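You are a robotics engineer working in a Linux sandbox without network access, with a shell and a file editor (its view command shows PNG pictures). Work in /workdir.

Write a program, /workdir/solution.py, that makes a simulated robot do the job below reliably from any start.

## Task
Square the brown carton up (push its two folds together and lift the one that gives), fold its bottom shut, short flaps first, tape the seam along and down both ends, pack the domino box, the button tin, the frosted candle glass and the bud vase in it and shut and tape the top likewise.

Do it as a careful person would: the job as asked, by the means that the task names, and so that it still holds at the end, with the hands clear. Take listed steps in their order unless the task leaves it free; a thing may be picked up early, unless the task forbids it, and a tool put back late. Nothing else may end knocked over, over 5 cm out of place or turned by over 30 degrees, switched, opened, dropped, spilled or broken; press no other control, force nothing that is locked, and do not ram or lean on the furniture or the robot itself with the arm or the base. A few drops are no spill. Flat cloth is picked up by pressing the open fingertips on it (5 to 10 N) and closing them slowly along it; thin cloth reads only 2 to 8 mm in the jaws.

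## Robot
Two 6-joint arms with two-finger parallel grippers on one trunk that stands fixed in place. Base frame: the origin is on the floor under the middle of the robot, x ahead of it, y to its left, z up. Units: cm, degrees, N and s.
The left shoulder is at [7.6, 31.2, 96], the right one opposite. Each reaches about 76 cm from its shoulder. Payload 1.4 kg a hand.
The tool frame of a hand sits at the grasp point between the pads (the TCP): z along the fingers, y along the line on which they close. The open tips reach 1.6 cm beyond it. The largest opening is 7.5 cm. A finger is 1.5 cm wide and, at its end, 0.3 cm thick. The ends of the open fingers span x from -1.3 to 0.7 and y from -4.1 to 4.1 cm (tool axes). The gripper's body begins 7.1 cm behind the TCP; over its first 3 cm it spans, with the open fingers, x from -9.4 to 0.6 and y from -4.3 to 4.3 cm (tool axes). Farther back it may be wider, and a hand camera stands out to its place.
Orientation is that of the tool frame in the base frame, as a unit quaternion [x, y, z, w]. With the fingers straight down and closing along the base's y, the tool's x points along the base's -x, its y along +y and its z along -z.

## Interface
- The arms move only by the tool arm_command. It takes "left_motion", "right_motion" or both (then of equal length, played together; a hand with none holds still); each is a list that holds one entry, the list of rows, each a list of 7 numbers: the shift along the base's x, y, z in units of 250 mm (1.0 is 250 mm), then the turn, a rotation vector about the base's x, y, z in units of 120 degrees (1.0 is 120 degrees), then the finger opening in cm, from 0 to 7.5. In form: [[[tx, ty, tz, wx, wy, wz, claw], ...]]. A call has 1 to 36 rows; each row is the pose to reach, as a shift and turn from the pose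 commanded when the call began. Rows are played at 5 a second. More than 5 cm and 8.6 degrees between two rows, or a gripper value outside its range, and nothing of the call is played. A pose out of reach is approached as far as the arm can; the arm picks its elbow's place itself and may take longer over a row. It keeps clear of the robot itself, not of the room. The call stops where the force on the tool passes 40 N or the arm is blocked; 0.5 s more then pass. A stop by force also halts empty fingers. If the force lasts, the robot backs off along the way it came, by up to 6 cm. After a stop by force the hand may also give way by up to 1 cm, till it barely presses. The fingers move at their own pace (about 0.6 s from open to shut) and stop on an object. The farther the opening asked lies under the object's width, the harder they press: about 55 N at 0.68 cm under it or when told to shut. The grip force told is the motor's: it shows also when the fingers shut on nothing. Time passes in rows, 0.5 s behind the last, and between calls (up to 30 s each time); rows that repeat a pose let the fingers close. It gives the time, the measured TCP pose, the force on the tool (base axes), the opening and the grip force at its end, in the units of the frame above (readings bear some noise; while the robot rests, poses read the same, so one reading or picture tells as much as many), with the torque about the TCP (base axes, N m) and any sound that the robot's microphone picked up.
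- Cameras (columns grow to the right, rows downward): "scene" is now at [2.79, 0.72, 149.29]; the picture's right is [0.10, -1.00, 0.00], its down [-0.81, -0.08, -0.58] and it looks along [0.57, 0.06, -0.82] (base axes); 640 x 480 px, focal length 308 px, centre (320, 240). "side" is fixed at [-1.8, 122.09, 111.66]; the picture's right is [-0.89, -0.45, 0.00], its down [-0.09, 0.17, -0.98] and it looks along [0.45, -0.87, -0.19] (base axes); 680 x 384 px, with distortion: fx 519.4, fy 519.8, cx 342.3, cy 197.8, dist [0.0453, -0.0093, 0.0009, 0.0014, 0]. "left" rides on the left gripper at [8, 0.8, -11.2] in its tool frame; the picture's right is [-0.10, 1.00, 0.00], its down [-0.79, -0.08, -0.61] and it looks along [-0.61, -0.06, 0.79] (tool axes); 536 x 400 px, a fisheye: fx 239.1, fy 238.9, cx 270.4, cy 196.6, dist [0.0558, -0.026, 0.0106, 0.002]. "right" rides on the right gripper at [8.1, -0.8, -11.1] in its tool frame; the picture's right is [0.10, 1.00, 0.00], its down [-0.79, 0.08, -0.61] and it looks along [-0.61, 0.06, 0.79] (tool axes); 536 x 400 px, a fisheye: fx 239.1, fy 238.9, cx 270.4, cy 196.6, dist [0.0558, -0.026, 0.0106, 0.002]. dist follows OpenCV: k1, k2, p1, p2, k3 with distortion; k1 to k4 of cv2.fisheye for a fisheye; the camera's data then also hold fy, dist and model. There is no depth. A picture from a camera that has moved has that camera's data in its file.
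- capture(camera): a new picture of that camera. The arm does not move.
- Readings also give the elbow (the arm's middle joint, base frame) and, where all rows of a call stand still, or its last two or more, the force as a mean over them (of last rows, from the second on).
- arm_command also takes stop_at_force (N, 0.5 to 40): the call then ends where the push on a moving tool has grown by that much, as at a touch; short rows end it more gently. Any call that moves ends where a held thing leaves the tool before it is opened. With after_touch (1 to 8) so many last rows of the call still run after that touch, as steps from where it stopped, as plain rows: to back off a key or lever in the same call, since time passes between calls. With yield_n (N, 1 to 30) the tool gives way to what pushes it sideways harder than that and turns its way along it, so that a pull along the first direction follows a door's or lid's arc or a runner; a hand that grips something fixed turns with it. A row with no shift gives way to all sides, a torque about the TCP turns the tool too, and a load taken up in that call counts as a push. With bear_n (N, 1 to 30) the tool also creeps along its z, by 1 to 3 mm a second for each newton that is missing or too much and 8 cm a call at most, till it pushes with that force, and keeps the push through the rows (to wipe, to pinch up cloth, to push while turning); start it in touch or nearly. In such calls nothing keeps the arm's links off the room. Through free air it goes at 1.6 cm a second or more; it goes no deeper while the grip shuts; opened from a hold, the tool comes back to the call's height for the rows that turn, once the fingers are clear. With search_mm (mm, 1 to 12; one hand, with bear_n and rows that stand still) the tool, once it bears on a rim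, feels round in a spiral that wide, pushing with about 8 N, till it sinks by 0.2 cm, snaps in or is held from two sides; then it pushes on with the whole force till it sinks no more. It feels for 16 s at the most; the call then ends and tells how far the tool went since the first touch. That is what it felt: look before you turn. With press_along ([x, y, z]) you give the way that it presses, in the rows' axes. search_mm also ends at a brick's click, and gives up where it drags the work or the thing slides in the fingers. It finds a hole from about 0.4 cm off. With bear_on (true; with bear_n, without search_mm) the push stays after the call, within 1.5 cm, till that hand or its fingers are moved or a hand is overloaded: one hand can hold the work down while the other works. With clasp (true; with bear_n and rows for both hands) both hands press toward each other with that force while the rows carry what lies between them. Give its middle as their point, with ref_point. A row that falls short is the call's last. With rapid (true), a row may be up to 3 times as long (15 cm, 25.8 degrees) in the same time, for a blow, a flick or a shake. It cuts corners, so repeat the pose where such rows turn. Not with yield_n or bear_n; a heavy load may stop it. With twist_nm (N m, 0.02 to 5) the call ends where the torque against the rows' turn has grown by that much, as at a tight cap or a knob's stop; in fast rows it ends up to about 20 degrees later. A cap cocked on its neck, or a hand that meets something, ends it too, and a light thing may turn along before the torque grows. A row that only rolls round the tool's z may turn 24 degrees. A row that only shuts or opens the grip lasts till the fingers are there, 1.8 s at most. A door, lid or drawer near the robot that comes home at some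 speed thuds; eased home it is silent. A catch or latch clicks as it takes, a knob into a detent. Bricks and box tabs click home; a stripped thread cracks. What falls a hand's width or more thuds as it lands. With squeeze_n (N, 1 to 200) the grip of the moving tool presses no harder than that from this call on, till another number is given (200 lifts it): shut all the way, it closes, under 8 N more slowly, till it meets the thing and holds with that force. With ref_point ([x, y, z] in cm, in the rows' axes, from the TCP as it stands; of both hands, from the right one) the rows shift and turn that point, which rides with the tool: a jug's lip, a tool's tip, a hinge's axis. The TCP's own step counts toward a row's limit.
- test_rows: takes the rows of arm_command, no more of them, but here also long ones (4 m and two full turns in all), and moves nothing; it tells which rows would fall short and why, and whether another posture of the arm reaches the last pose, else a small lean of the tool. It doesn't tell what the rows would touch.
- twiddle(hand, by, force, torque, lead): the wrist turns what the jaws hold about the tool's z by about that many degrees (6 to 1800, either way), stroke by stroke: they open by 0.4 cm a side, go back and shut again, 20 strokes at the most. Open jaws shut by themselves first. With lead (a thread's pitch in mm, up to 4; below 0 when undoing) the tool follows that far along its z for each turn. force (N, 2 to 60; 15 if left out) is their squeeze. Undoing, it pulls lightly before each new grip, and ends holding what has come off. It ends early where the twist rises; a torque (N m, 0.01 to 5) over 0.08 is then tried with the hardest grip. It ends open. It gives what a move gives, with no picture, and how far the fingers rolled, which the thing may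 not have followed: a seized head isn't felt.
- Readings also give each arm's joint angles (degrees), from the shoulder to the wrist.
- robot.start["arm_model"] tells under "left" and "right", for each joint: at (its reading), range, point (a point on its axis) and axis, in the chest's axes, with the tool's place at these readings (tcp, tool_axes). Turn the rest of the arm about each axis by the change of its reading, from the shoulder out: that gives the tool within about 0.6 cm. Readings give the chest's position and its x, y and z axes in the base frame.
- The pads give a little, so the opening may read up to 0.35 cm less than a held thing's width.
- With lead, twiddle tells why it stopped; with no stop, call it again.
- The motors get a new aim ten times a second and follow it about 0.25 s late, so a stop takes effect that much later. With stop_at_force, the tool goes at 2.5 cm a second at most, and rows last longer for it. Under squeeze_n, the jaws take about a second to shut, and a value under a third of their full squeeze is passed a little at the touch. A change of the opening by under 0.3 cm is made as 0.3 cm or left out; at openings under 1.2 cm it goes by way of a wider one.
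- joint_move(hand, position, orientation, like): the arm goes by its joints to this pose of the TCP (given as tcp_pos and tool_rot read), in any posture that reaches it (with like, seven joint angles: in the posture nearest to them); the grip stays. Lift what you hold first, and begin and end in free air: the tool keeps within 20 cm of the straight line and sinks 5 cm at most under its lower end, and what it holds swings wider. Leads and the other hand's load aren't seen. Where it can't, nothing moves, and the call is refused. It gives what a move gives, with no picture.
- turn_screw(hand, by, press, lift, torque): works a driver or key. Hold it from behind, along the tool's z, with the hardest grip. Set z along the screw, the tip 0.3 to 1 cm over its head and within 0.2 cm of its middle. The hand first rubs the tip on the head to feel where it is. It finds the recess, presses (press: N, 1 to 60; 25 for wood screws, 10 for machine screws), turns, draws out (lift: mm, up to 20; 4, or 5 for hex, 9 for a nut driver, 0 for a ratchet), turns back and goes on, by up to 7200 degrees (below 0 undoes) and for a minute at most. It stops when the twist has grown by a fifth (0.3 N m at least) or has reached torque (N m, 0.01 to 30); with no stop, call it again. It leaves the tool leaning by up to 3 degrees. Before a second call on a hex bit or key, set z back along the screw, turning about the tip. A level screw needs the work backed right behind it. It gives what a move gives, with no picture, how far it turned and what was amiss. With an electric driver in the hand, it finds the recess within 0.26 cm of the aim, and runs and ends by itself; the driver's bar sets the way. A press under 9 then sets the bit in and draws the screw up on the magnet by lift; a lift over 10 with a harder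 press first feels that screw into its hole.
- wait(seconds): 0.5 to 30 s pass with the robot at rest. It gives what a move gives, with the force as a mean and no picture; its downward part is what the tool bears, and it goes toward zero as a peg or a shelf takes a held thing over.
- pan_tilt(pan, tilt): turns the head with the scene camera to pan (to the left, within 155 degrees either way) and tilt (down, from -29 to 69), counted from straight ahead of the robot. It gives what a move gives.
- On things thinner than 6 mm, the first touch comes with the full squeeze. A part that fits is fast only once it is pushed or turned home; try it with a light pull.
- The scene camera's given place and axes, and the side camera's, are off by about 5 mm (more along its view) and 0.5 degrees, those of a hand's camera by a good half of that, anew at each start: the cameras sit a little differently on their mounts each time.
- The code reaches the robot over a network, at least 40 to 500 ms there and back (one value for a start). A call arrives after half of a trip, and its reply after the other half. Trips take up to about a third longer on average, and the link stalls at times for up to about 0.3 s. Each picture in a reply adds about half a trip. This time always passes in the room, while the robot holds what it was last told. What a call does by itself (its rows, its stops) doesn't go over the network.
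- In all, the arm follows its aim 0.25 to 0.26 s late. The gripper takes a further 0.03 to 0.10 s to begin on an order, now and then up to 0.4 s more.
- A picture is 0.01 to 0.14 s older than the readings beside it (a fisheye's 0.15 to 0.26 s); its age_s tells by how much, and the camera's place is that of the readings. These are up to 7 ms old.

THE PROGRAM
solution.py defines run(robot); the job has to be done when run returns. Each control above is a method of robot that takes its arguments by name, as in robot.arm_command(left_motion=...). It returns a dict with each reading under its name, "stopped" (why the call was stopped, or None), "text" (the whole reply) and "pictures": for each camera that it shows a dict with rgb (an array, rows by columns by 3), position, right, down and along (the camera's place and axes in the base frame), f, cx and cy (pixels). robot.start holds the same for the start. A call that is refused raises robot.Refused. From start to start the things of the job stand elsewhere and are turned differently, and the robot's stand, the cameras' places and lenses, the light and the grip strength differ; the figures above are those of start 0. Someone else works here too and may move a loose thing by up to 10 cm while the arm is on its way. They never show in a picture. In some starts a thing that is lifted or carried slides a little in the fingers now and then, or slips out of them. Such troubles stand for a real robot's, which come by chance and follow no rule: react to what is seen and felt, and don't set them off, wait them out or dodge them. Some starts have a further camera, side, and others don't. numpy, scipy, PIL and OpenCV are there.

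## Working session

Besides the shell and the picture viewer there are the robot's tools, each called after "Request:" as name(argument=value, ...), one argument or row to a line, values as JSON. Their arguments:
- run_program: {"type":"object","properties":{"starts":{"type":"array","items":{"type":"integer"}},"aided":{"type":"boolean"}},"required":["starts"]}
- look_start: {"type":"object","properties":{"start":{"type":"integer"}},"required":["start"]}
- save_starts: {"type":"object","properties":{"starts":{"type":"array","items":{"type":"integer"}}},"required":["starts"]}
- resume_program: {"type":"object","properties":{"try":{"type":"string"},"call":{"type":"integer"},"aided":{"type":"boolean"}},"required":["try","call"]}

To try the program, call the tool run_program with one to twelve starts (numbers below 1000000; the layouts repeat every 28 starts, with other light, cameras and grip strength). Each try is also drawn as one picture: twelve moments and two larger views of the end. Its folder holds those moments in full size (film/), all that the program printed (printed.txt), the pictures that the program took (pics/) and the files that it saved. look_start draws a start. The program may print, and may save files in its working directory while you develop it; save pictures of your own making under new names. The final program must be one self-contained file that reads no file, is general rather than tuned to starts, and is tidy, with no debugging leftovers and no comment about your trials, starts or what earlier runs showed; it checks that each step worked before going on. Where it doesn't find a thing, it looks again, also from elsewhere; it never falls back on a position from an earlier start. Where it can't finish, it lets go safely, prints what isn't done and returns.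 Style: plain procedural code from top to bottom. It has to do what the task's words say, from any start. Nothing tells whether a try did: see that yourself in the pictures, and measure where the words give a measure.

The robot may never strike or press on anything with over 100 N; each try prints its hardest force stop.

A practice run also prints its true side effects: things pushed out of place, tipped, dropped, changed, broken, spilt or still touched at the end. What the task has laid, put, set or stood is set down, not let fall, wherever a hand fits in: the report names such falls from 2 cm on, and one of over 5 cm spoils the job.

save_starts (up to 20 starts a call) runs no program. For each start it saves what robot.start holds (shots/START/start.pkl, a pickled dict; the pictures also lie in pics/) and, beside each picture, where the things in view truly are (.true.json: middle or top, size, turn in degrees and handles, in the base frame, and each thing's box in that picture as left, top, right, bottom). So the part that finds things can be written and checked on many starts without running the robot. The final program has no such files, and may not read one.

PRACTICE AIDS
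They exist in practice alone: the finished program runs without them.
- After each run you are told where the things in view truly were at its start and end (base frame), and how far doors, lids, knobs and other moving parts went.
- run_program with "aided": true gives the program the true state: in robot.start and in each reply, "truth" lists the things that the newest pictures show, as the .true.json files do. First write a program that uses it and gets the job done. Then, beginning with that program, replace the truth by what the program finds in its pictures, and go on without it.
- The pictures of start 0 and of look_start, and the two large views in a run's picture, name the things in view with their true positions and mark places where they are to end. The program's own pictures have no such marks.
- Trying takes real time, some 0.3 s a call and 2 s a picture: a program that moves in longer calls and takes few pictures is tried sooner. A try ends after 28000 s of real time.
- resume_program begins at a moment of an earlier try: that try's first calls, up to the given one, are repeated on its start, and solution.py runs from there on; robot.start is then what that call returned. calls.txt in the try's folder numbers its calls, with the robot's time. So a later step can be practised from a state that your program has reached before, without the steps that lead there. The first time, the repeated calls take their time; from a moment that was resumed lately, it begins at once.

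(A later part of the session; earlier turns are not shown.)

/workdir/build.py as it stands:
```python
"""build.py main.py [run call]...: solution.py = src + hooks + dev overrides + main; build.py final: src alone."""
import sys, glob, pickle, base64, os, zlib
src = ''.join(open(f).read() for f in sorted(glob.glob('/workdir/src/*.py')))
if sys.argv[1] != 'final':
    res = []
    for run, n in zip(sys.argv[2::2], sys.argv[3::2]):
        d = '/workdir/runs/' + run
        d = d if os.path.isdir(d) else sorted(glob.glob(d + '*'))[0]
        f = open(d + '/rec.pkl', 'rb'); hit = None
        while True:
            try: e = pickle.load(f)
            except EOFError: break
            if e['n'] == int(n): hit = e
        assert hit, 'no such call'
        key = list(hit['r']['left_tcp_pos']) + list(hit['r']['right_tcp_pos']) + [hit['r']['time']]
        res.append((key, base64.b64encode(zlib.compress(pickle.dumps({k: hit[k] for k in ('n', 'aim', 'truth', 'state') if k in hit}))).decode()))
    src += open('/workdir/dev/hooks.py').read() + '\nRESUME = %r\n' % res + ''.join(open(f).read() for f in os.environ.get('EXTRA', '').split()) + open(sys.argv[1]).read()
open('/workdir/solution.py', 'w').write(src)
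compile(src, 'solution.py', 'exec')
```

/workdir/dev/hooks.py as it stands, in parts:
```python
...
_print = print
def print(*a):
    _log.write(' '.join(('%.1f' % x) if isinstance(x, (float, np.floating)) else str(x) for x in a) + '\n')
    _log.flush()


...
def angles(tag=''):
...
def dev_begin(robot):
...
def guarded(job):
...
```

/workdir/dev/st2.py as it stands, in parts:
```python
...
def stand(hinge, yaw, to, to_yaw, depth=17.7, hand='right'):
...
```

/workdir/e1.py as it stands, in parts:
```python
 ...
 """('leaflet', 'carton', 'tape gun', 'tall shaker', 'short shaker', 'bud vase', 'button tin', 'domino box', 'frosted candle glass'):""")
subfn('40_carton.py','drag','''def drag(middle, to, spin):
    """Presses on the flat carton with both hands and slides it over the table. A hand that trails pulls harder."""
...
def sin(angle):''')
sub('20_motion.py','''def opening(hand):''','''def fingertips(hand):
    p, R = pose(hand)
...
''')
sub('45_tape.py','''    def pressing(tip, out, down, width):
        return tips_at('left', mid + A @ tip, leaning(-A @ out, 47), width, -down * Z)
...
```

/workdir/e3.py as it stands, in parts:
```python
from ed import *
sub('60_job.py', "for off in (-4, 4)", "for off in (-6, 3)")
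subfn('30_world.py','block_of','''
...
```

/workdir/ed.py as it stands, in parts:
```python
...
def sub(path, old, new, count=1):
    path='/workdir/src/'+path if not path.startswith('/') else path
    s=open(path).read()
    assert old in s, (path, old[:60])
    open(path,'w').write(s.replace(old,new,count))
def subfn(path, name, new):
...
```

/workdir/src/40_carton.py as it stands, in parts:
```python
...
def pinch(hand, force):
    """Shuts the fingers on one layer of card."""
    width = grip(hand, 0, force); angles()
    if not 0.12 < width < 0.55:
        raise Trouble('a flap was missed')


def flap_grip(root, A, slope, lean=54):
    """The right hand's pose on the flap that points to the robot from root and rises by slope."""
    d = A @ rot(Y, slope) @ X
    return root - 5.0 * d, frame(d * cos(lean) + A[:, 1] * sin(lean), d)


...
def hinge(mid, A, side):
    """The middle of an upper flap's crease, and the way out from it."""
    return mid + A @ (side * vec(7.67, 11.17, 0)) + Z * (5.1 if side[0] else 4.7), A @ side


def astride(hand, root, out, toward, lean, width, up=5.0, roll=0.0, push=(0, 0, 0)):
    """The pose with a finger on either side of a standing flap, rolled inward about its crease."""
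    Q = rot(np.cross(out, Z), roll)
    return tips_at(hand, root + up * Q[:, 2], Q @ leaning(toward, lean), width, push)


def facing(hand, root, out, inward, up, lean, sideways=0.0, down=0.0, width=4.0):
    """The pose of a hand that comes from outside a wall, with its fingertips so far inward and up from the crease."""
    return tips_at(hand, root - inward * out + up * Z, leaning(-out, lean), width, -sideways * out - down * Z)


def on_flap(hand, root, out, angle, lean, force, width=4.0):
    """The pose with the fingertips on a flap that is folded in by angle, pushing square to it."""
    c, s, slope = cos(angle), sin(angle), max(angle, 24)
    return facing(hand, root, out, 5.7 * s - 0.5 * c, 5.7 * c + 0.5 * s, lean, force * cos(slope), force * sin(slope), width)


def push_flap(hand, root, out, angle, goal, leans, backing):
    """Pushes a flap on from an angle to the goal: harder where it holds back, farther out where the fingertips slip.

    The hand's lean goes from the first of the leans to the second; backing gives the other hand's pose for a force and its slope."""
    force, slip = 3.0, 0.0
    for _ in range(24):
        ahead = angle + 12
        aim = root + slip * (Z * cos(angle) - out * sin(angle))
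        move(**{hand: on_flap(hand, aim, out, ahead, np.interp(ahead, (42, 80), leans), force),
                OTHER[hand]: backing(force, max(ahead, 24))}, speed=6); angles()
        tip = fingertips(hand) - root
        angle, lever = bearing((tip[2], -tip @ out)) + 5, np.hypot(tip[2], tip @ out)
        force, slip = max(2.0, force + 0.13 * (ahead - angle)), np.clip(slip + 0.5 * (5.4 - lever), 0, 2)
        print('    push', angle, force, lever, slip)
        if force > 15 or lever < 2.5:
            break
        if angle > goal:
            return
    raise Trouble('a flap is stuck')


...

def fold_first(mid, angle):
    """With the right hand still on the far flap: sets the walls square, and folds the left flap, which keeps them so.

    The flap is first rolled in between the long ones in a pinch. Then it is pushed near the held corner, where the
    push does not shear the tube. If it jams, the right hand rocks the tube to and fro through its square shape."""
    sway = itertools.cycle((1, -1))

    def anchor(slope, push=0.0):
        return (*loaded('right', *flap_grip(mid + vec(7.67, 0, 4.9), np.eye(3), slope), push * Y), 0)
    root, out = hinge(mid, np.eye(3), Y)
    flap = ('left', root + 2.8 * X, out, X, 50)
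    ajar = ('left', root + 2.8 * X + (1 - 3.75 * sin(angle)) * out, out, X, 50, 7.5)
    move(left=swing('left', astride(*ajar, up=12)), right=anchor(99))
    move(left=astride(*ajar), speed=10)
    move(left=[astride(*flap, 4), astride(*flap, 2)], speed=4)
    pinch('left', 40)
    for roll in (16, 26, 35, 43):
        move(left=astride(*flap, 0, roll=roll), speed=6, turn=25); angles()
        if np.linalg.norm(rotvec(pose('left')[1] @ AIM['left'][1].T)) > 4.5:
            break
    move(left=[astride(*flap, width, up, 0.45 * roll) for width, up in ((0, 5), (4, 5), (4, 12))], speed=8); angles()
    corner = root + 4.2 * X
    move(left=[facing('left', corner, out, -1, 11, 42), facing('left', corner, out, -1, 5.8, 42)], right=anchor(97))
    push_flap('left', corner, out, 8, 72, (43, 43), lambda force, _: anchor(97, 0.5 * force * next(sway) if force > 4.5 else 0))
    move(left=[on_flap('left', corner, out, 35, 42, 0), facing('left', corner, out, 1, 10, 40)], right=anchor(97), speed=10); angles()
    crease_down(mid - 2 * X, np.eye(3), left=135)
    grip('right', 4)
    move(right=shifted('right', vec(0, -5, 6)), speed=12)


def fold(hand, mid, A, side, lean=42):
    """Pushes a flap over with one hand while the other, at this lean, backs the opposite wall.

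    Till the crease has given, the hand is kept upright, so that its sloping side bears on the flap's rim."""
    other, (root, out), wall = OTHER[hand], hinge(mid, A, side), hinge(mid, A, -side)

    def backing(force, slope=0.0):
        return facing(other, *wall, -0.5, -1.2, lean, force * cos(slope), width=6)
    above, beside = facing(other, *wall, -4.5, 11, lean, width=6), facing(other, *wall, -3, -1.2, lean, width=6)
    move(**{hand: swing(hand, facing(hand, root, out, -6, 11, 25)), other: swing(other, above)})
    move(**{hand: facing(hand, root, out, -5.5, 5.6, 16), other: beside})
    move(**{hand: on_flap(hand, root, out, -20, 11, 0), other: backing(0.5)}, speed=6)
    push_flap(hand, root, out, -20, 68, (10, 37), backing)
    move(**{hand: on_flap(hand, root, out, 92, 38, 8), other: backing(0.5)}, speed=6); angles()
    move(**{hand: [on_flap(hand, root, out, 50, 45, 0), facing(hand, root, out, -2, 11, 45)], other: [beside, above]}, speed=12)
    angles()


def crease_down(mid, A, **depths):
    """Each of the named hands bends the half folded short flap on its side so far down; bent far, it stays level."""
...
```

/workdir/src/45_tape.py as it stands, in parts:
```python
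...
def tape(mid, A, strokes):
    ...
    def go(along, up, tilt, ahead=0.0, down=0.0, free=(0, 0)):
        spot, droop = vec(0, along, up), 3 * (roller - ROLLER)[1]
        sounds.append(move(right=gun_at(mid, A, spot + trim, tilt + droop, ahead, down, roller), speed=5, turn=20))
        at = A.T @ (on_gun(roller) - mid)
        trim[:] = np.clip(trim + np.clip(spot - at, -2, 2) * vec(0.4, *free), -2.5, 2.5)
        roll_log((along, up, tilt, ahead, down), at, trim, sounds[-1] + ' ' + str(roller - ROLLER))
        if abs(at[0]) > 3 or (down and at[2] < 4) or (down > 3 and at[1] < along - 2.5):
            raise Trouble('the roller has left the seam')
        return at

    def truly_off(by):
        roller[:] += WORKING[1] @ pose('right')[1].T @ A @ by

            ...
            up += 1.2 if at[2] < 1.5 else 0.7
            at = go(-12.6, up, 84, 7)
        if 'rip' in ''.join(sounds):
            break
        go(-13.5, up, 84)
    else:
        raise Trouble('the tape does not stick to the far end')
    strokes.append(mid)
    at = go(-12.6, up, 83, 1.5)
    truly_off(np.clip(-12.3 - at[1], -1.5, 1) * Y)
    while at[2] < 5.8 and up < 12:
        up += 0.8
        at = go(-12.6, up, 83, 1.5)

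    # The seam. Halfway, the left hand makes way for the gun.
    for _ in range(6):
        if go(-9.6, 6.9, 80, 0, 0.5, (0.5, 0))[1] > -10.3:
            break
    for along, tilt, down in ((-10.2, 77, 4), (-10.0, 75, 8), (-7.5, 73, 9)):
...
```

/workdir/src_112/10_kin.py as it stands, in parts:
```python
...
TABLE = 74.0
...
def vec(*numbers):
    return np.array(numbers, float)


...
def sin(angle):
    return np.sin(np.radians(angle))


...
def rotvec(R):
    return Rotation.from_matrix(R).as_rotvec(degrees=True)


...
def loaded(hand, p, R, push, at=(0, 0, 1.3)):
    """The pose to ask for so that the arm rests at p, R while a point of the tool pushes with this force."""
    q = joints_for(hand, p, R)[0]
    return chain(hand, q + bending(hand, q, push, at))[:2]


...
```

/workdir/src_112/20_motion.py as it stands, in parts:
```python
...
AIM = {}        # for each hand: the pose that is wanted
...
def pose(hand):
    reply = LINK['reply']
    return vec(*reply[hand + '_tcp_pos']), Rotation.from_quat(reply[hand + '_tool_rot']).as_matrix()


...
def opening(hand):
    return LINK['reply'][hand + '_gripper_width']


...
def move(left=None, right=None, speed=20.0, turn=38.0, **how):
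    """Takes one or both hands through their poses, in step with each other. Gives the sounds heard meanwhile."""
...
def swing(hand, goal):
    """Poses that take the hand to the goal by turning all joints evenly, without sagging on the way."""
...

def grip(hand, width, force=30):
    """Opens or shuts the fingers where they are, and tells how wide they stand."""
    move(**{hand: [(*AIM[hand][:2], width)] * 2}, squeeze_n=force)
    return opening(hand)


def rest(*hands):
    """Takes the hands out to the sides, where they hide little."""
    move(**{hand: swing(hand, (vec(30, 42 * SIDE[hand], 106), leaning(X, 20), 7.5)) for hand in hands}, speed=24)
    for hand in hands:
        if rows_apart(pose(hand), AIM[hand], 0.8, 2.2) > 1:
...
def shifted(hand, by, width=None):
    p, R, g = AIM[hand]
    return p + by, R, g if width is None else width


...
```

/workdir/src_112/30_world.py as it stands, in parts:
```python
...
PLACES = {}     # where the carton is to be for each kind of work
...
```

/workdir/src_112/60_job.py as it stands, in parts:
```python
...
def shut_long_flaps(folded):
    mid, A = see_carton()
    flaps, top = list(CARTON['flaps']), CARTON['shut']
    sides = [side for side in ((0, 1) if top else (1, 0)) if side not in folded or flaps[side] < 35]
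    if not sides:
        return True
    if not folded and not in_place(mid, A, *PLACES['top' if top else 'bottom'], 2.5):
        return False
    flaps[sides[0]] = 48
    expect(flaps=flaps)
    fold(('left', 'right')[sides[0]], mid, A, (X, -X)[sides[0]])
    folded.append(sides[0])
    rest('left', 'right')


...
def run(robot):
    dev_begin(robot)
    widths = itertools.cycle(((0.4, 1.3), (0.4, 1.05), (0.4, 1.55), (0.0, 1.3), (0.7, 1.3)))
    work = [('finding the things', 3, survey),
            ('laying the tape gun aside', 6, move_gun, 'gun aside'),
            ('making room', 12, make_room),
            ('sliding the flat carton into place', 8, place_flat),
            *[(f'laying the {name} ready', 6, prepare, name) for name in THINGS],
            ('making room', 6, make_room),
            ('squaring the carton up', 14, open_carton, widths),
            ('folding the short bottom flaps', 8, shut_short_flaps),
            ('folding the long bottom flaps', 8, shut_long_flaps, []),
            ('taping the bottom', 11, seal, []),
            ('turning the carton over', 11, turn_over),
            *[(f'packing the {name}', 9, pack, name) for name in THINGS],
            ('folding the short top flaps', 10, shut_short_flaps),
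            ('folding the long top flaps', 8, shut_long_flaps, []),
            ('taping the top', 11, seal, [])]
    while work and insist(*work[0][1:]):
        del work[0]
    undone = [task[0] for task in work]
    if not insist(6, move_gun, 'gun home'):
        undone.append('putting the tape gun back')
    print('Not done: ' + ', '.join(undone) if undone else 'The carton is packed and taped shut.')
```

```bash
cd /workdir && cat roll.py | head -40; ./py roll.py 113_start10 245 283 | cut -c1-170
```

```text
"""roll.py RUN n0 n1: read and true roller place in the box frame"""
import sys; from ev import *
def true_roller(T,Rread):
    t=T['red tape gun']; c=vec(*t['centre']); h=vec(*t['handles'][0])-c
    B=Rread@WORKING[1].T
    def res(v):
        Q=turned(v)@B
        return np.r_[(Q@vec(-9.43,-1.72,0)-h)/0.1,(Q[2,2]-cos(t['tilt']))*57.3/0.5,wrap(bearing(Q[:,2])-90-t['yaw'],90)/50,v/30]
    v=optimize.least_squares(res,np.zeros(3)).x; Q=turned(v)@B
    return c+Q@ROLLER,Q,v
if __name__=='__main__':
  run,a,b=sys.argv[1],int(sys.argv[2]),int(sys.argv[3])
  L={}
  for l in open(rdir(run)+'/log.txt'):
    m=re.match(r'#(\d+) ',l)
    if m: n=int(m.group(1))
    if l.startswith('ROLL'): L[n]=l
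  seen=set()
  for e in rec(run):
    n=e['n']
    if a<=n<=b and n in L and n not in seen:
        seen.add(n); T=e['truth']; restore(e)
        f,k=vec(*T['brown carton']['centre']),vec(*T['brown carton back wall']['centre']); m=(f+k)/2
        A=rot(Z,CARTON['turn']+wrap(bearing(k-f)-CARTON['turn'],180))
        r,Q,v=true_roller(T,rpose(e['r'],'right')[1])
        l=L[n]; print(n,re.sub(r'\s+',' ',l[5:l.index('trim')]),'TRUE',(A.T@(r-m)).round(1),'w',(A.T@Q[:,2]*57.3).round(0)[1:],'tilt %.0f'%np.degrees(np.arcsin(-Q[2,0])),l[l.rindex('] ')+2:].strip(),'' if 'red tape gun' in e['fresh'] else 'STALE')
248 [-15. 8. 78. 0. 0.] -> [ 0.3 -15. 8.7]  TRUE [  1.5 -14.4   8.8] w [ -5. -13.] tilt 71 [' [ 0.3  1.2 -3.4]'] 
249 [-14.5 0.4 84. 0. 0. ] -> [ 0.3 -14.8 1.4]  TRUE [  2.1 -13.8   1.4] w [ -2. -14.] tilt 75 [' [ 0.3  1.2 -3.4]'] 
250 [-14.5 -0.8 84. 0. 0. ] -> [ 0.2 -14.6 0.4]  TRUE [  2.  -13.7   0.4] w [ -1. -14.] tilt 75 [' [ 0.3  1.2 -3.4]'] 
251 [-12.6 -0.8 84. 7. 0. ] -> [ -0.5 -11.8 -1.4]  TRUE [  1.2 -12.5  -1.3] w [ -2. -14.] tilt 74 [' [ 0.3  1.2 -3.4]'] 
252 [-12.6 0.4 84. 7. 0. ] -> [ -0.6 -11.8 -0.5]  TRUE [  1.1 -12.4  -0.5] w [ -2. -14.] tilt 75 [' [ 0.3  1.2 -3.4]'] 
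253 [-12.6 1.6 84. 7. 0. ] -> [ -0.6 -11.7 0.3]  TRUE [  1.3 -12.5   0.4] w [  1. -14.] tilt 75 ['rip [ 0.3  1.2 -3.4]'] 
254 [-12.6 2.8 84. 7. 0. ] -> [ -0.3 -11.8 1.5]  TRUE [  1.6 -12.5   1.6] w [  0. -14.] tilt 75 ['rip [ 0.3  1.2 -3.4]'] 
255 [-12.6 4. 84. 7. 0. ] -> [ -0.2 -11.8 2.8]  TRUE [  1.7 -12.4   2.9] w [  0. -14.] tilt 75 [' [ 0.3  1.2 -3.4]'] 
256 [-12.6 4.7 84. 7. 0. ] -> [ -0.1 -11.8 3.7]  TRUE [  1.6 -12.6   3.7] w [  0. -14.] tilt 74 ['rip [ 0.3  1.2 -3.4]'] 
257 [-12.6 4.7 83. 1.5 0. ] -> [ 0.3 -12.8 4.2]  TRUE [  1.9 -12.5   4.1] w [ -0. -14.] tilt 74 [' [ 0.3  1.2 -3.4]'] 
258 [-12.6 5.5 83. 1.5 0. ] -> [ 0.2 -12.3 4.5]  TRUE [  1.9 -12.5   4.5] w [ -1. -14.] tilt 74 [' [ 0.3  0.7 -3.4]'] 
259 [-12.6 6.3 83. 1.5 0. ] -> [ 0.2 -12.3 5.1]  TRUE [  1.8 -12.6   5. ] w [ -1. -14.] tilt 74 [' [ 0.3  0.7 -3.4]'] 
260 [-12.6 7.1 83. 1.5 0. ] -> [ 0.2 -11.9 6.2]  TRUE [  1.9 -11.9   6.2] w [ -0. -14.] tilt 74 [' [ 0.3  0.7 -3.4]'] 
261 [-9.6 6.9 80. 0. 0.5] -> [ 0.7 -9.5 6.8]  TRUE [ 2.3 -9.4  6.9] w [ -4. -14.] tilt 71 [' [ 0.3  0.7 -3.4]'] 
262 [-10.2 6.7 77. 0. 4. ] -> [ 0.4 -9.9 6.5]  TRUE [ 2.1 -9.6  6.8] w [ -6. -14.] tilt 70 [' [ 0.3  0.7 -3.4]'] 
263 [-10. 6.7 75. 0. 8. ] -> [ 0.1 -9.7 6.3]  TRUE [ 2.1 -9.6  6.8] w [ -6. -15.] tilt 67 [' [ 0.3  0.7 -3.4]'] 
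264 [-7.5 6.7 73. 0. 9. ] -> [-0. -8.4 6.1]  TRUE [ 2.  -8.5  6.8] w [ -6. -15.] tilt 65 [' [ 0.3  0.7 -3.4]'] 
266 [-3. 6.7 72. 0. 9. ] -> [-0.3 -3.9 6. ]  TRUE [ 1.7 -4.1  6.9] w [ -2. -16.] tilt 64 ['rip [ 0.3  0.7 -3.4]'] 
270 [ 3. 6.7 55. 0. 9. ] -> [-0.4 3.2 5.9]  TRUE [1.5 3.4 6.9] w [ -8. -15.] tilt 51 ['rip, rip [-0.2  0.9 -3.3]'] 
271 [ 7. 6.7 46. 0. 9. ] -> [-0.2 6.9 6.4]  TRUE [1.5 7.  6.8] w [ -9. -15.] tilt 43 [' [-0.7  1.2 -3.3]'] 
272 [10.2 6.7 41. 0. 8. ] -> [ 0.1 10.2 6.7]  TRUE [ 1.5 10.7  6.8] w [ -9. -15.] tilt 39 [' [-0.8  1.3 -3.3]'] 
274 [11. 6.7 40. 0. 3. ] -> [-1. 12.6 3.9]  TRUE [ 0.4 12.9  3.8] w [-11. -11.] tilt 42 ['snap [-0.7  1.1 -3.3]'] 
```

```bash
cd /workdir && ./py roll.py 113_start15 505 622 | cut -c1-170
```

```text
509 [-15. 8. 78. 0. 0.] -> [ 0.2 -14.9 8.6]  TRUE [  0.4 -14.    9.2] w [-4. -5.] tilt 76 [' [ 0.7  2.6 -1.4]'] 
510 [-14.5 0.4 84. 0. 0. ] -> [ 0.2 -14.6 1.3]  TRUE [  0.5 -13.4   1.8] w [-4. -5.] tilt 82 [' [ 0.7  2.6 -1.4]'] 
511 [-14.5 -0.8 84. 0. 0. ] -> [ 0.2 -14.6 0.3]  TRUE [  0.9 -13.5   0.9] w [-1. -6.] tilt 81 [' [ 0.7  2.6 -1.4]'] 
512 [-12.6 -0.8 84. 7. 0. ] -> [ -0.3 -12. -1.2]  TRUE [  0.2 -12.4  -0.6] w [-1. -6.] tilt 80 ['rip, snap, rip [ 0.7  2.6 -1.4]'] 
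513 [-12.6 0.4 84. 7. 0. ] -> [ -0.4 -12. -0.6]  TRUE [  0.2 -12.5   0. ] w [-1. -6.] tilt 80 [' [ 0.7  2.6 -1.4]'] 
514 [-12.6 1.6 84. 7. 0. ] -> [ -0.5 -12. 0.6]  TRUE [ -0.2 -12.5   1.2] w [-2. -5.] tilt 81 ['snap, rip [ 0.7  2.6 -1.4]'] 
515 [-12.6 2.8 84. 7. 0. ] -> [ -0.4 -12. 1.7]  TRUE [ -0.1 -12.6   2.2] w [-2. -5.] tilt 81 ['rip [ 0.7  2.6 -1.4]'] 
516 [-12.6 3.5 84. 7. 0. ] -> [ -0.2 -12. 2.7]  TRUE [  0.2 -12.5   3.2] w [-2. -5.] tilt 81 [' [ 0.7  2.6 -1.4]'] 
517 [-12.6 4.2 84. 7. 0. ] -> [ -0.2 -12. 2.9]  TRUE [  0.2 -12.5   3.4] w [-2. -5.] tilt 81 ['rip [ 0.7  2.6 -1.4]'] 
518 [-12.6 4.9 84. 7. 0. ] -> [ -0.1 -12. 3.6]  TRUE [  0.3 -12.6   4.1] w [-0. -5.] tilt 81 [' [ 0.7  2.6 -1.4]'] 
519 [-12.6 4.9 83. 1.5 0. ] -> [ 0.5 -12.8 5.1]  TRUE [  0.5 -12.1   5.5] w [-4. -5.] tilt 81 [' [ 0.7  2.6 -1.4]'] 
520 [-12.6 5.7 83. 1.5 0. ] -> [ 0.3 -12.2 5.2]  TRUE [  0.5 -12.2   5.7] w [-3. -5.] tilt 80 [' [ 0.7  2.2 -1.4]'] 
521 [-12.6 6.5 83. 1.5 0. ] -> [ 0. -11.8 5.7]  TRUE [  0.5 -11.5   6.1] w [-0. -5.] tilt 81 [' [ 0.7  2.2 -1.4]'] 
522 [-12.6 7.3 83. 1.5 0. ] -> [ -0.2 -11.1 6.2]  TRUE [  0.  -10.8   6.6] w [-3. -4.] tilt 83 [' [ 0.7  2.2 -1.4]'] 
523 [-9.6 6.9 80. 0. 0.5] -> [ 0.6 -9.4 6.6]  TRUE [ 1.1 -9.2  7.2] w [-3. -5.] tilt 77 [' [ 0.7  2.2 -1.4]'] 
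524 [-10.2 6.7 77. 0. 4. ] -> [-0.2 -9.2 5.8]  TRUE [ 0.3 -9.1  6.5] w [-3. -4.] tilt 76 [' [ 0.7  2.2 -1.4]'] 
525 [-10. 6.7 75. 0. 8. ] -> [-0.2 -9.3 5.6]  TRUE [ 0.7 -9.1  6.6] w [-1. -5.] tilt 75 ['rip [ 0.7  2.2 -1.4]'] 
526 [-7.5 6.7 73. 0. 9. ] -> [-0.2 -8.6 5.4]  TRUE [ 0.6 -8.5  6.6] w [-1. -5.] tilt 71 [' [ 0.7  2.2 -1.4]'] 
528 [-3. 6.7 72. 0. 9. ] -> [-0.2 -3.5 5.4]  TRUE [ 0.9 -3.4  6.6] w [-1. -5.] tilt 70 ['rip [ 0.7  2.2 -1.4]'] 
532 [ 3. 6.7 55. 0. 9. ] -> [-0.2 2.7 5.8]  TRUE [1.4 2.9 6.6] w [-2. -5.] tilt 54 ['rip, rip [-0.4  2.4 -1.2]'] 
533 [ 7. 6.7 46. 0. 9. ] -> [0.2 6.3 6.4]  TRUE [1.9 6.8 6.5] w [-3. -5.] tilt 45 ['rip [-1.1  2.7 -1.2]'] 
534 [10.2 6.7 41. 0. 8. ] -> [ 0.4 10.1 6.6]  TRUE [ 2.2 10.8  6.5] w [-3. -6.] tilt 41 [' [-1.2  2.8 -1.2]'] 
536 [11. 6.7 40. 0. 3. ] -> [-0.3 12.2 5. ]  TRUE [ 1.4 12.8  4.6] w [-4. -3.] tilt 43 [' [-1.1  2.7 -1.2]'] 
537 [14.2 6.9 38. 0. 0. ] -> [ 1.4 14.6 7.9]  TRUE [ 2.6 15.3  7.6] w [-4. -7.] tilt 38 ['snap [-1.1  2.7 -1.8]'] 
538 [14.2 3.8 38. 0. 0. ] -> [ 0.4 14.3 4.2]  TRUE [ 1.6 15.1  4. ] w [-5. -5.] tilt 38 [' [-1.1  2.7 -1.8]'] 
539 [13.4 3.4 38. 0. 0. ] -> [ 0.3 13.3 3.6]  TRUE [ 1.4 14.1  3.4] w [-4. -6.] tilt 38 [' [-1.1  2.7 -1.8]'] 
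540 [12.6 3.3 38. -3. 0. ] -> [ 0.1 11.8 4.2]  TRUE [ 1.4 12.6  4. ] w [-3. -7.] tilt 37 ['rip [-1.1  2.7 -1.8]'] 
541 [12.6 3.3 38. -7. 0. ] -> [ 0.1 11.6 4.1]  TRUE [ 1.5 12.7  3.9] w [-4. -7.] tilt 37 [' [-1.1  2.7 -1.8]'] 
542 [12.6 1.5 41. -7. 0. ] -> [ 0.2 11.6 1.8]  TRUE [ 1.4 12.7  1.5] w [-3. -7.] tilt 40 ['rip [-1.1  2.7 -1.8]'] 
543 [12.6 0.2 41. -7. 0. ] -> [-1. 11.6 -1.5]  TRUE [ 0.2 12.6 -1.8] w [-3. -4.] tilt 41 ['snap, rip [-1.1  2.7 -1.8]'] 
544 [12.6 0.3 46. -6. 0. ] -> [ 0.7 11.5 1.5]  TRUE [ 1.9 12.7  1.1] w [-3. -8.] tilt 45 ['snap, rip [-1.1  2.7 -1.8]'] 
545 [12.6 0.3 51. -4.5 0. ] -> [ 0.8 11.6 1.6]  TRUE [ 1.9 12.9  1.1] w [-3. -8.] tilt 49 ['snap [-1.1  2.7 -1.8]'] 
590 [-15. 8. 78. 0. 0.] -> [ 0.2 -15.1 8.7]  TRUE [ -0.5 -13.6   9.8] w [-2. -6.] tilt 77 [' [ 0.9  3.1 -2.3]'] 
591 [-14.5 0.4 84. 0. 0. ] -> [ 0.3 -14.5 1.3]  TRUE [ -0.3 -12.8   2.5] w [-2. -6.] tilt 82 [' [ 0.9  3.1 -2.3]'] 
592 [-14.5 -0.8 84. 0. 0. ] -> [ 0.2 -14.4 0.3]  TRUE [ -0.4 -12.9   1.5] w [-2. -6.] tilt 82 [' [ 0.9  3.1 -2.3]'] 
593 [-12.6 -0.8 84. 7. 0. ] -> [ -0.2 -12.3 -1. ]  TRUE [ -0.6 -12.5   0.3] w [-2. -7.] tilt 79 ['rip [ 0.9  3.1 -2.3]'] 
594 [-12.6 0.4 84. 7. 0. ] -> [ -0.3 -12.3 -0.2]  TRUE [ -0.9 -12.4   1.1] w [-1. -6.] tilt 81 [' [ 0.9  3.1 -2.3]'] 
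595 [-12.6 1.6 84. 7. 0. ] -> [ -0.3 -12.2 0.6]  TRUE [ -0.9 -12.5   1.9] w [-1. -6.] tilt 81 ['rip [ 0.9  3.1 -2.3]'] 
596 [-12.6 2.8 84. 7. 0. ] -> [ -0.5 -12.2 1.8]  TRUE [ -0.9 -12.6   3.1] w [ 1. -6.] tilt 81 [' [ 0.9  3.1 -2.3]'] 
597 [-12.6 3.5 84. 7. 0. ] -> [ -0.4 -12.2 2.1]  TRUE [ -0.9 -12.6   3.3] w [ 1. -6.] tilt 81 [' [ 0.9  3.1 -2.3]'] 
598 [-12.6 4.2 84. 7. 0. ] -> [ -0.3 -12.2 3. ]  TRUE [ -1.1 -12.5   4.3] w [-2. -5.] tilt 82 ['rip [ 0.9  3.1 -2.3]'] 
599 [-12.6 4.9 84. 7. 0. ] -> [ -0.3 -12.2 3.5]  TRUE [ -1.  -12.4   4.7] w [-2. -5.] tilt 82 [' [ 0.9  3.1 -2.3]'] 
600 [-12.6 4.9 83. 1.5 0. ] -> [ 1.1 -9.9 5.6]  TRUE [ 0.1 -8.6  6.7] w [-4. -6.] tilt 84 ['rip [ 0.9  3.1 -2.3]'] 
601 [-12.6 5.7 83. 1.5 0. ] -> [ 0.4 -9.4 5.5]  TRUE [-0.5 -6.8  6.5] w [-5. -5.] tilt 85 [' [ 0.7  4.6 -2.3]'] 
602 [-12.6 6.5 83. 1.5 0. ] -> [ 0.1 -9.2 6.3]  TRUE [-0.8 -6.4  7.4] w [-5. -5.] tilt 84 [' [ 0.7  4.6 -2.3]'] 
603 [-9.6 6.9 80. 0. 0.5] -> [ 0.3 -9.3 6.9]  TRUE [-0.6 -6.6  7.9] w [-3. -5.] tilt 83 ['snap, rip [ 0.7  4.6 -2.3]'] 
604 [-10.2 6.7 77. 0. 4. ] -> [-0.7 -8.8 5.5]  TRUE [-1.2 -6.1  6.6] w [-0. -4.] tilt 84 [' [ 0.7  4.6 -2.3]'] 
605 [-10. 6.7 75. 0. 8. ] -> [-0.6 -8.9 5.3]  TRUE [-1.3 -6.3  6.5] w [-3. -4.] tilt 83 [' [ 0.7  4.6 -2.3]'] 
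606 [-7.5 6.7 73. 0. 9. ] -> [-0.4 -8.2 5.3]  TRUE [-0.9 -5.6  6.6] w [-2. -4.] tilt 80 [' [ 0.7  4.6 -2.3]'] 
608 [-3. 6.7 72. 0. 9. ] -> [-0.2 -3.2 5.3]  TRUE [-0.5 -0.4  6.6] w [-2. -4.] tilt 79 ['rip [ 0.7  4.6 -2.3]'] 
612 [ 3. 6.7 55. 0. 9. ] -> [0.6 1.7 6.5]  TRUE [1.3 4.3 6.6] w [-2. -6.] tilt 60 ['rip, rip [-0.5  4.7 -2.1]'] 
613 [ 7. 6.7 46. 0. 9. ] -> [0.5 6.3 6.7]  TRUE [1.4 9.  6.7] w [-3. -6.] tilt 51 ['rip, rip [-0.5  4.6 -2.1]'] 
614 [10.2 6.7 41. 0. 8. ] -> [-6.7 14.8 -3.2]  TRUE [-6.1 17.8 -3.7] w [-4.  9.] tilt 58 ['snap [-0.3  4.5 -2.1]'] 
```

```bash
cd /workdir && grep -B6 'Trouble: a pose was out' runs/113_start13/log.txt | grep '^#' | cut -c1-420; for r in 109_start7 105_start44; do grep -B3 'Trouble: a pose was out' runs/$r/log.txt | grep '^#\|^IN' | cut -c1-420; done; grep -B12 -A8 'Trouble: a flap was missed' runs/113_start10/log.txt | cut -c1-200
```

```text
#97 t=189 | L [34.1  3.8 97.2] e[-0.2  0.3 -0.1] r[1. 2. 3.] F[ 1. -1. -1.] g0.28 | R [50.1 -2.5 97.8] e[-0.1  1.   1.4] r[ 3. -0. -0.] F[ 0. -1. -2.] g0.28  
#98 t=191 | L [34.2  3.9 97.2] e[-0.2  0.3 -0.2] r[1. 3. 3.] F[ 1. -1. -1.] g5.02  ["left hand out of reach, approached as far as the arm can: row 1 (row 1: the arm can't take that pose from this posture; short by 0.0 cm and 4.0 degree"]
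#99 joint_move 
#111 t=227 | L [41.2  1.6 95.3] e[-0.2  0.4  0.1] r[-3.  2.  1.] F[1. 0. 1.] g0.27  ['left hand out of reach, approached as far as the arm can: row 12 (row 12: the arm would meet the other arm; short by 0.3 cm and 3.0 degrees)']
#112 joint_move 
IN open_carton:1579 fold_first:1000
#124 t=260 | L [41.4  1.7 95.5] e[-0.   0.5  0.3] r[-4.  1.  1.] F[1. 1. 2.] g0.27  ['left hand out of reach, approached as far as the arm can: row 12 (row 12: the arm would meet the other arm; short by 0.5 cm and 4.0 degrees)']
#125 joint_move 
IN open_carton:1579 fold_first:1000
#199 joint_move 
#200 joint_move 
IN shut_long_flaps:1626 fold:1023 push_flap:940
#146 t=298 | R [50.5 -2.9 98. ] e[0.2 0.6 1.5] r[ 3. -1.  1.] F[ 0. -0. -3.] g3.96  ["right hand out of reach, approached as far as the arm can: row 1 (row 1: the arm can't take that pose from this posture; short by 0.0 cm and 3.0 degre"]
IN open_carton:1531 fold_first:984 grip:282
#300 t=584 | R [ 19.2   4.8 106.1] e[ 0.3 -0.6  0.5] r[ 2. -1. -0.] F[ 4.  8. -3.] g2.18  
#301 t=588 | R [ 20.2 -17.4 120.4] e[ 1.1 -0.4 -0.1] r[-0. -2. -3.] F[-4. -1. -1.] g2.18  ["right hand out of reach, approached as far as the arm can: row 15 (row 15: the arm can't take that pose from this posture; short by 0.5 cm and 1.0 deg"]
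IN seal:1593 tape:1233
#302 t=591 | L [47.5  5.5 94.2] e[ 4.9 -4.1 -9.8] r[ 0. 10. -0.] F[ 2. 20. 30.] g7.46 | R [ 19.2 -16.9 123.4] e[0.1 2.8 7.4] r[  9. -11.  13.] F[-12. -31. -13.] g2.18  ['right hand out of reach, approached as far as the arm can: row 10 (row 10: joint 5 at its end (1 is at the shoulder); short by 0.8 cm and 1.0 degrees)']
#303 t=593 | L [49.2  3.8 93.5] e[  7.3  -6.7 -10.5] r[-3. 10. -1.] F[ 3. 26. 33.] g7.46 | R [ 18.9 -16.4 125.7] e[0.5 2.8 9.7] r[10. -8.  2.] F[-163.  -89. -212.] g2.18  ['left hand out of reach, approached as far as the arm can: row 3 (row 3: joint 4 at its end (1 is at the shoulder); short by 0.9 cm and 1.0 degrees)']
#304 t=601 | L [49.3  5.1 93.7] e[  6.5  -4.4 -10.3] r[ 2. -1. -7.] F[-4. 21. 32.] g7.46 | R [  8.7  -9.2 136.6] e[-9.5  9.6 20.6] r[ 61.  60. -22.] F[1093. 1357.   88.] g2.18  
#305 t=602 | L [49.6  5.8 94.8] e[ 6.7 -3.7 -9.2] r[ 2. -4. -8.] F[-6. 18. 30.] g7.46 | R [  9.5 -10.  136.8] e[-8.6  8.8 20.8] r[ 61.  61. -25.] F[1254. 1555.    4.] g2.18  ['right hand out of reach, approached as far as the arm can: row 1 (row 1: joint 4 at its end (1 is at the shoulder); short by 1.2 cm and 5.0 degrees)']
#306 t=604 | L [53.1  4.7 91.7] e[  8.4  -5.6 -12.3] r[ 1.  2. -3.] F[-3. 22. 38.] g7.46 | R [ 10.6 -10.9 138.3] e[ 2.8  0.9 22.3] r[ 16. -14. -11.] F[-342. -421.   42.] g2.18  ['left hand out of reach, approached as far as the arm can: row 3 (row 3: joint 4 at its end (1 is at the shoulder); short by 0.9 cm and 1.0 degrees)']
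#307 t=607 | L [53.8  4.6 93. ] e[  8.4  -5.9 -11. ] r[-0.  1. -0.] F[-10.  24.  35.] g7.46 | R [ 14.1 -10.8 160.1] e[ 5.2  1.9 44.1] r[ 31. -33. -22.] F[-528. -288. -281.] g2.18  ['right hand out of reach, approached as far as the arm can: row 11 (row 11: the arm is stretched; short by 1.9 cm and 3.0 degrees)']
#308 t=609 | L [54.8  3.9 91.6] e[  7.9  -5.9 -12.4] r[ 0.  3. -0.] F[-7. 23. 37.] g7.46 | R [ 13.5 -11.1 162.1] e[ 1.2  0.9 46.1] r[-54. -21.  24.] F[-116.   65.  -87.] g2.18  ["left hand out of reach, approached as far as the arm can: row 2 (row 2: the arm can't take that pose from this posture; short by 0.9 cm and 0.0 degree"]
#309 t=610 | L [56.   3.4 94. ] e[  9.1  -6.2 -10. ] r[-2. -2. -0.] F[-12.  24.  31.] g7.45 | R [ 14.1 -12.5 163. ] e[ 2.2 -0.3 47. ] r[ 19.  -1. -14.] F[-218. -154. -175.] g2.18  ['right hand out of reach, approached as far as the arm can: row 1 (row 1: the arm is stretched; short by 1.0 cm and 4.0 degrees)']
#310 t=612 | L [56.   2.6 93.5] e[  7.1  -6.2 -10.5] r[-2.  2.  1.] F[-9. 23. 30.] g7.46 | R [ 14.1 -14.9 165.4] e[ 1.6 -1.4 49.4] r[-72. -13.   4.] F[-167.   41. -167.] g2.18  ['left hand out of reach, approached as far as the arm can: row 3 (row 3: joint 4 at its end (1 is at the shoulder); short by 1.7 cm and 2.0 degrees)']
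#311 t=614 | L [54.4  2.8 88.3] e[  5.5  -5.2 -15.7] r[ 4.  5. -1.] F[-10.  26.  43.] g7.46 | R [ 14.5 -15.1 166. ] e[ 1.9  0.5 50. ] r[-19.  25.   2.] F[145. 258. 208.] g2.18  ['right hand out of reach, approached as far as the arm can: row 1 (row 1: the arm is stretched; short by 2.3 cm and 6.0 degrees)']
#313 t=620 | L [51.3  6.6 90.9] e[ 28.3 -35.4 -17.1] r[-12. -20. -96.] F[-41. 139. 143.] g7.46 | R [  5.3  -4.8 131.9] e[-17.7  37.2  23.9] r[ -4. -62. 117.] F[  62.  130. -107.] g2.18  ['right hand out of reach, approached as far as the arm can: row 18 (row 18: joint 4 at its end (1 is at the shoulder); short by 1.4 cm and 6.0 degrees)']
IN move_gun:1468 look_for:658
MARK 10 open_carton  100 t=190
#101 capture scene
    see 11750/0.91 9879/0.04 (2) [ 47.8 -10.7  78.4] turn -1.9 shear -56.1 flaps [0.0, 0.0, 0.0, 0.0] ERR [-0.3 -0.2  0.3] 0.0 max 0.6
     wall 31.6 bot - 0 - -0 [ 48.1 -10.5  78.3] 88.2
#102 t=195 | R [ 33.1 -16.7  92. ] e[-0.5 -0.2 -0.6] r[-0.  2. -0.] F[ 4.  3. -2.] g7.47  
#103 t=199 | R [ 38.7 -16.8  82.8] e[-0.1 -0.1 -0.2] r[-0. -0.  0.] F[ 1.  1. -1.] g4.98  
     wall 31.7 bot 0 0 0 -0 [ 49.4 -10.3  78.3] -90.0
#104 t=201 | R [ 42.3 -16.9  93.7] e[ 0.2 -0.   0.3] r[ 0. -1.  0.] F[-0. -0. -1.] g0.00  
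     wall 29.8 bot 1 -0 0 -0 [ 52.1 -10.6  78.1] -85.6
#105 t=203 | R [ 42.1 -16.9  93.3] e[-0.  -0.1 -0. ] r[-0. -0.  0.] F[ 1.  1. -1.] g0.00  
     wall 29.8 bot 1 -0 0 -0 [ 52.1 -10.6  78.1] -85.6
IN open_carton:1585
Trouble: a flap was missed
#106 t=206 | L [ 28.8  42.1 104. ] e[-0.1  0.1  0. ] r[-0.  1.  0.] F[ 0. -0. -0.] g7.50 | R [ 41.  -18.9 104.5] e[ 0.1 -0.   0.5] r[ 0. -1.  0.] F[ 1.  1. -1.] g2.20  
#107 t=211 | L [ 29.7  42.1 106. ] e[-0.3  0.1  0. ] r[0. 1. 0.] F[ 1. -0. -1.] g7.50 | R [ 30.  -42.  105.9] e[-0.  -0.  -0.1] r[ 0. -0.  1.] F[-0. -0.  0.] g7.50  
MARK 10 open_carton  107 t=211
#108 capture scene
    see 9124/0.64 10933/0.96 (2) [ 51.9 -10.9  78.1] turn 4.5 shear -59.1 flaps [0.0, 0.0, 0.0, 0.0] ERR [-0.2 -0.4  0.1] 0.2 max 0.5
     wall 29.8 bot - -0 - -0 [ 52.1 -10.6  78.1] -85.6
#109 t=217 | R [ 38.6 -18.7  91.8] e[ 0.1 -0.2 -0.2] r[-0.  0. -0.] F[-1. -0.  0.] g7.50  
#110 t=220 | R [ 43.6 -18.2  82.3] e[-0.1 -0.1 -0. ] r[-0.  0. -0.] F[ 1.  1. -1.] g4.39  
```

```bash
cd /workdir && cp -r src src_113 && cat > e_tmp.py <<'EOF'
from ed import *
subfn('20_motion.py','grip','''
def grip(hand, width, force=30):
    """Opens or shuts the fingers where they are, and tells how wide they stand."""
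    try:
        move(**{hand: [(*AIM[hand][:2], width)] * 2}, squeeze_n=force)
    except Trouble:
        if abs(opening(hand) - width) > 0.5:
            raise
    return opening(hand)
''')
sub('40_carton.py','''    The hand's lean goes from the first of the leans to the second; backing gives the other hand's pose for a force and its slope."""''',
'''    The hand's lean goes from the first of the leans to the second; backing gives the other hand's pose for a force
    and its slope. Gives the force that was needed at the end."""''')
sub('40_carton.py','''        if angle > goal:
            return
''','''        if angle > goal:
            return force
''')
sub('40_carton.py','''    push_flap(hand, root, out, -20, 68, (10, 37), backing)
    move(**{hand: on_flap(hand, root, out, 92, 38, 8), other: backing(0.5)}, speed=6); angles()
''','''    force = push_flap(hand, root, out, -20, 68, (10, 37), backing)
    move(**{hand: on_flap(hand, root - 0.4 * out, out, 92, 38, max(8, force + 2.5)), other: backing(0.5)}, speed=6); angles()
''')
subfn('40_carton.py','fold_first','''
def fold_first(mid, angle):
    """With the right hand still on the far flap: sets the walls square, and folds the left flap, which keeps them so.

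    A flap that still stands is first rolled in between the long ones in a pinch. Then it is pushed near the held
    corner. If it jams, the right hand rocks the tube to and fro through its square shape."""
    sway = itertools.cycle((1, 1, -0.8))

    def anchor(slope, push=0.0):
        return (*loaded('right', *flap_grip(mid + vec(7.67, 0, 4.9), np.eye(3), slope), push * vec(-0.4, 0.5, 0)), 0)
    root, out = hinge(mid, np.eye(3), Y)
    if angle < 16:
        flap = ('left', root + 2.8 * X, out, X, 50)
        ajar = ('left', root + 2.8 * X + (1 - 3.75 * sin(angle)) * out, out, X, 50, 7.5)
        move(left=swing('left', astride(*ajar, up=12)), right=anchor(99))
        move(left=astride(*ajar), speed=10)
        move(left=[astride(*flap, 4), astride(*flap, 2)], speed=4)
        pinch('left', 40)
        for roll in (16, 26, 35, 43):
            move(left=astride(*flap, 0, roll=roll), speed=6, turn=25); angles()
            if np.linalg.norm(rotvec(pose('left')[1] @ AIM['left'][1].T)) > 4.5:
                break
        move(left=[astride(*flap, width, up, 0.45 * roll) for width, up in ((0, 5), (4, 5), (4, 12))], speed=8); angles()
    corner = root + 4.2 * X
    move(left=swing('left', facing('left', corner, out, -1, 11, 42)) + [facing('left', corner, out, -1, 5.8, 42)], right=anchor(97))
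    push_flap('left', corner, out, 8, 72, (43, 43), lambda force, _: anchor(97, force * next(sway) if force > 4 else 0))
    move(left=[on_flap('left', corner, out, 35, 42, 0), facing('left', corner, out, 1, 10, 40)], right=anchor(97), speed=10); angles()
    crease_down(mid - 2 * X, np.eye(3), left=135)
    grip('right', 4)
    move(right=shifted('right', vec(0, -5, 6)), speed=12)
''')
sub('60_job.py',"if side not in folded or flaps[side] < 35]","if side not in folded or (flaps[side] < 43 and folded.count(side) < 3)]")
sub('60_job.py',"('folding the long bottom flaps', 8,","('folding the long bottom flaps', 10,")
sub('60_job.py',"('folding the long top flaps', 8,","('folding the long top flaps', 10,")
sub('45_tape.py',"if abs(at[0]) > 3 or (down and at[2] < 4) or (down > 3 and at[1] < along - 2.5):","if abs(at[0]) > 3 or (down > 3 and (at[2] < 4 or at[1] < along - 2.5)):")
sub('45_tape.py','''    at = go(-12.6, up, 83, 1.5)
    truly_off(np.clip(-12.3 - at[1], -1.5, 1) * Y)
''','''    up = min(up, at[2] + 0.5)
    at = go(-12.6, up, 83, 1.5)
    truly_off(np.clip(-12.3 - at[1], -1.5, 1) * (at[1] < -10.6) * Y)
''')
EOF
python e_tmp.py && cat > dev/ff.py <<'EOF'


def job(robot):
    dev_begin(robot)
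    goal = vec(*PLACES['folding'], TABLE + 12.6)
    try:
        fold_first(goal, 0)
    except Trouble as t:
        print('Trouble', t)
        _print('Trouble', t)


run = guarded(job)
EOF
python build.py dev/ff.py 113_start21 133 112_start15 124 108_start8 125 112_start10 132 113_start9 115
```

```text
(no output)
```

Request:
resume_program(
  try="113_start21",
  call=133,
  aided=true,
)

```text
start 21: the program ran to its end; ended at 324 s after 29 calls; force stops 0; side effects: none; picture: runs/114_start21/film.png
truly, at the start (base frame, cm): brown carton middle [34.5, 5.5, 74.2], turned -84.0 degrees; domino box middle [38.8, 24.7, 75.7], turned 98.0 degrees; brown carton inside top [30.1, 5.0, 81.8], turned -84.0 degrees; button tin middle [56.6, -3.7, 75.7], turned 161.0 degrees; frosted candle glass middle [59.2, -23.2, 77.2], turned 133.0 degrees; bud vase middle [29.1, -25.7, 77.6], turned -125.0 degrees; brown carton left wall middle [34.1, 8.9, 74.8], turned to 2.0 degrees (shut 90.0, open 0.0); brown carton left bottom flap middle [25.7, 8.0, 74.8], turned to 0.0 degrees (shut 90.0, open 0.0); tall shaker middle [31.5, 26.0, 78.7], turned -81.0 degrees; brown carton left top flap middle [42.6, 9.9, 74.8], turned to 0.0 degrees (shut 90.0, open 0.0); brown carton front bottom flap middle [25.7, 4.5, 74.2], turned to 0.0 degrees (shut 90.0, open 0.0); brown carton front top flap middle [43.3, 6.4, 74.2], turned to 0.0 degrees (shut 90.0, open 0.0); brown carton back bottom flap middle [27.3, -10.4, 75.1], turned to 0.0 degrees (shut 90.0, open 0.0); brown carton back wall middle [36.1, -9.5, 75.1], turned to 178.0 degrees (shut 90.0, open 0.0); brown carton back top flap middle [44.9, -8.5, 75.1], turned to 0.0 degrees (shut 90.0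, open 0.0); short shaker middle [27.5, 40.0, 76.7], turned -101.0 degrees
truly, at the end (base frame, cm): brown carton middle [34.2, -2.4, 86.6], turned -90.0 degrees; domino box middle [46.8, 33.9, 75.7], turned -172.0 degrees; brown carton inside top [41.8, -2.3, 91.1], turned -90.0 degrees; button tin middle [54.9, 45.7, 75.7], turned -159.0 degrees; frosted candle glass middle [63.7, -25.8, 77.2], turned 142.0 degrees; bud vase middle [68.0, -34.4, 77.6], turned 141.0 degrees; brown carton back bottom flap middle [49.8, -2.9, 95.5], turned to -4.5 degrees (shut 90.0, open 0.0); brown carton right bottom flap middle [41.9, -13.8, 95.1], turned to -0.0 degrees (shut 90.0, open 0.0); brown carton left bottom flap middle [41.6, 4.7, 91.2], turned to 92.4 degrees (shut 90.0, open 0.0); brown carton back wall middle [49.5, -2.9, 86.6], turned to 92.6 degrees (shut 90.0, open 0.0); brown carton left wall middle [41.8, 8.5, 86.6], turned to 87.4 degrees (shut 90.0, open 0.0); brown carton right wall middle [41.9, -13.8, 86.6], turned to 87.4 degrees (shut 90.0, open 0.0); brown carton front bottom flap middle [34.1, -2.4, 95.5], turned to -0.9 degrees (shut 90.0, open 0.0); brown carton back top flap middle [49.5, -2.9, 77.8], turned to 0.8 degrees (shut 90.0, open 0.0); brown carton right top flap middle [41.9, -13.8, 78.2], turned to 0.2 degrees (shut 90.0, open 0.0); brown carton left top flap middle [41.8, 8.6, 78.2], turned to -1.3 degrees (shut 90.0, open 0.0)
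truly, parts that move: brown carton left wall turns from 90 (shut) to 0 (open) degrees: 2 at the start, 2 to 128.6 on the way, 87.4 at the end; brown carton left bottom flap turns from 90 (shut) to 0 (open) degrees: 0 at the start, -1.7 to 135 on the way, 92.4 at the end; brown carton left top flap turns from 90 (shut) to 0 (open) degrees: 0 at the start, -1.4 to 0 on the way, -1.3 at the end; brown carton front bottom flap turns from 90 (shut) to 0 (open) degrees: 0 at the start, -3.1 to 2.9 on the way, -0.9 at the end; brown carton front top flap turns from 90 (shut) to 0 (open) degrees: 0 at the start, 0 to 2.7 on the way, 0.6 at the end; brown carton back bottom flap turns from 90 (shut) to 0 (open) degrees: 0 at the start, -6.6 to 2.6 on the way, -4.5 at the end; brown carton back wall turns from 90 (shut) to 0 (open) degrees: 178 at the start, 51.4 to 178 on the way, 92.6 at the end; brown carton back top flap turns from 90 (shut) to 0 (open) degrees: 0 at the start, 0 to 10.6 on the way, 0.8 at the end
```

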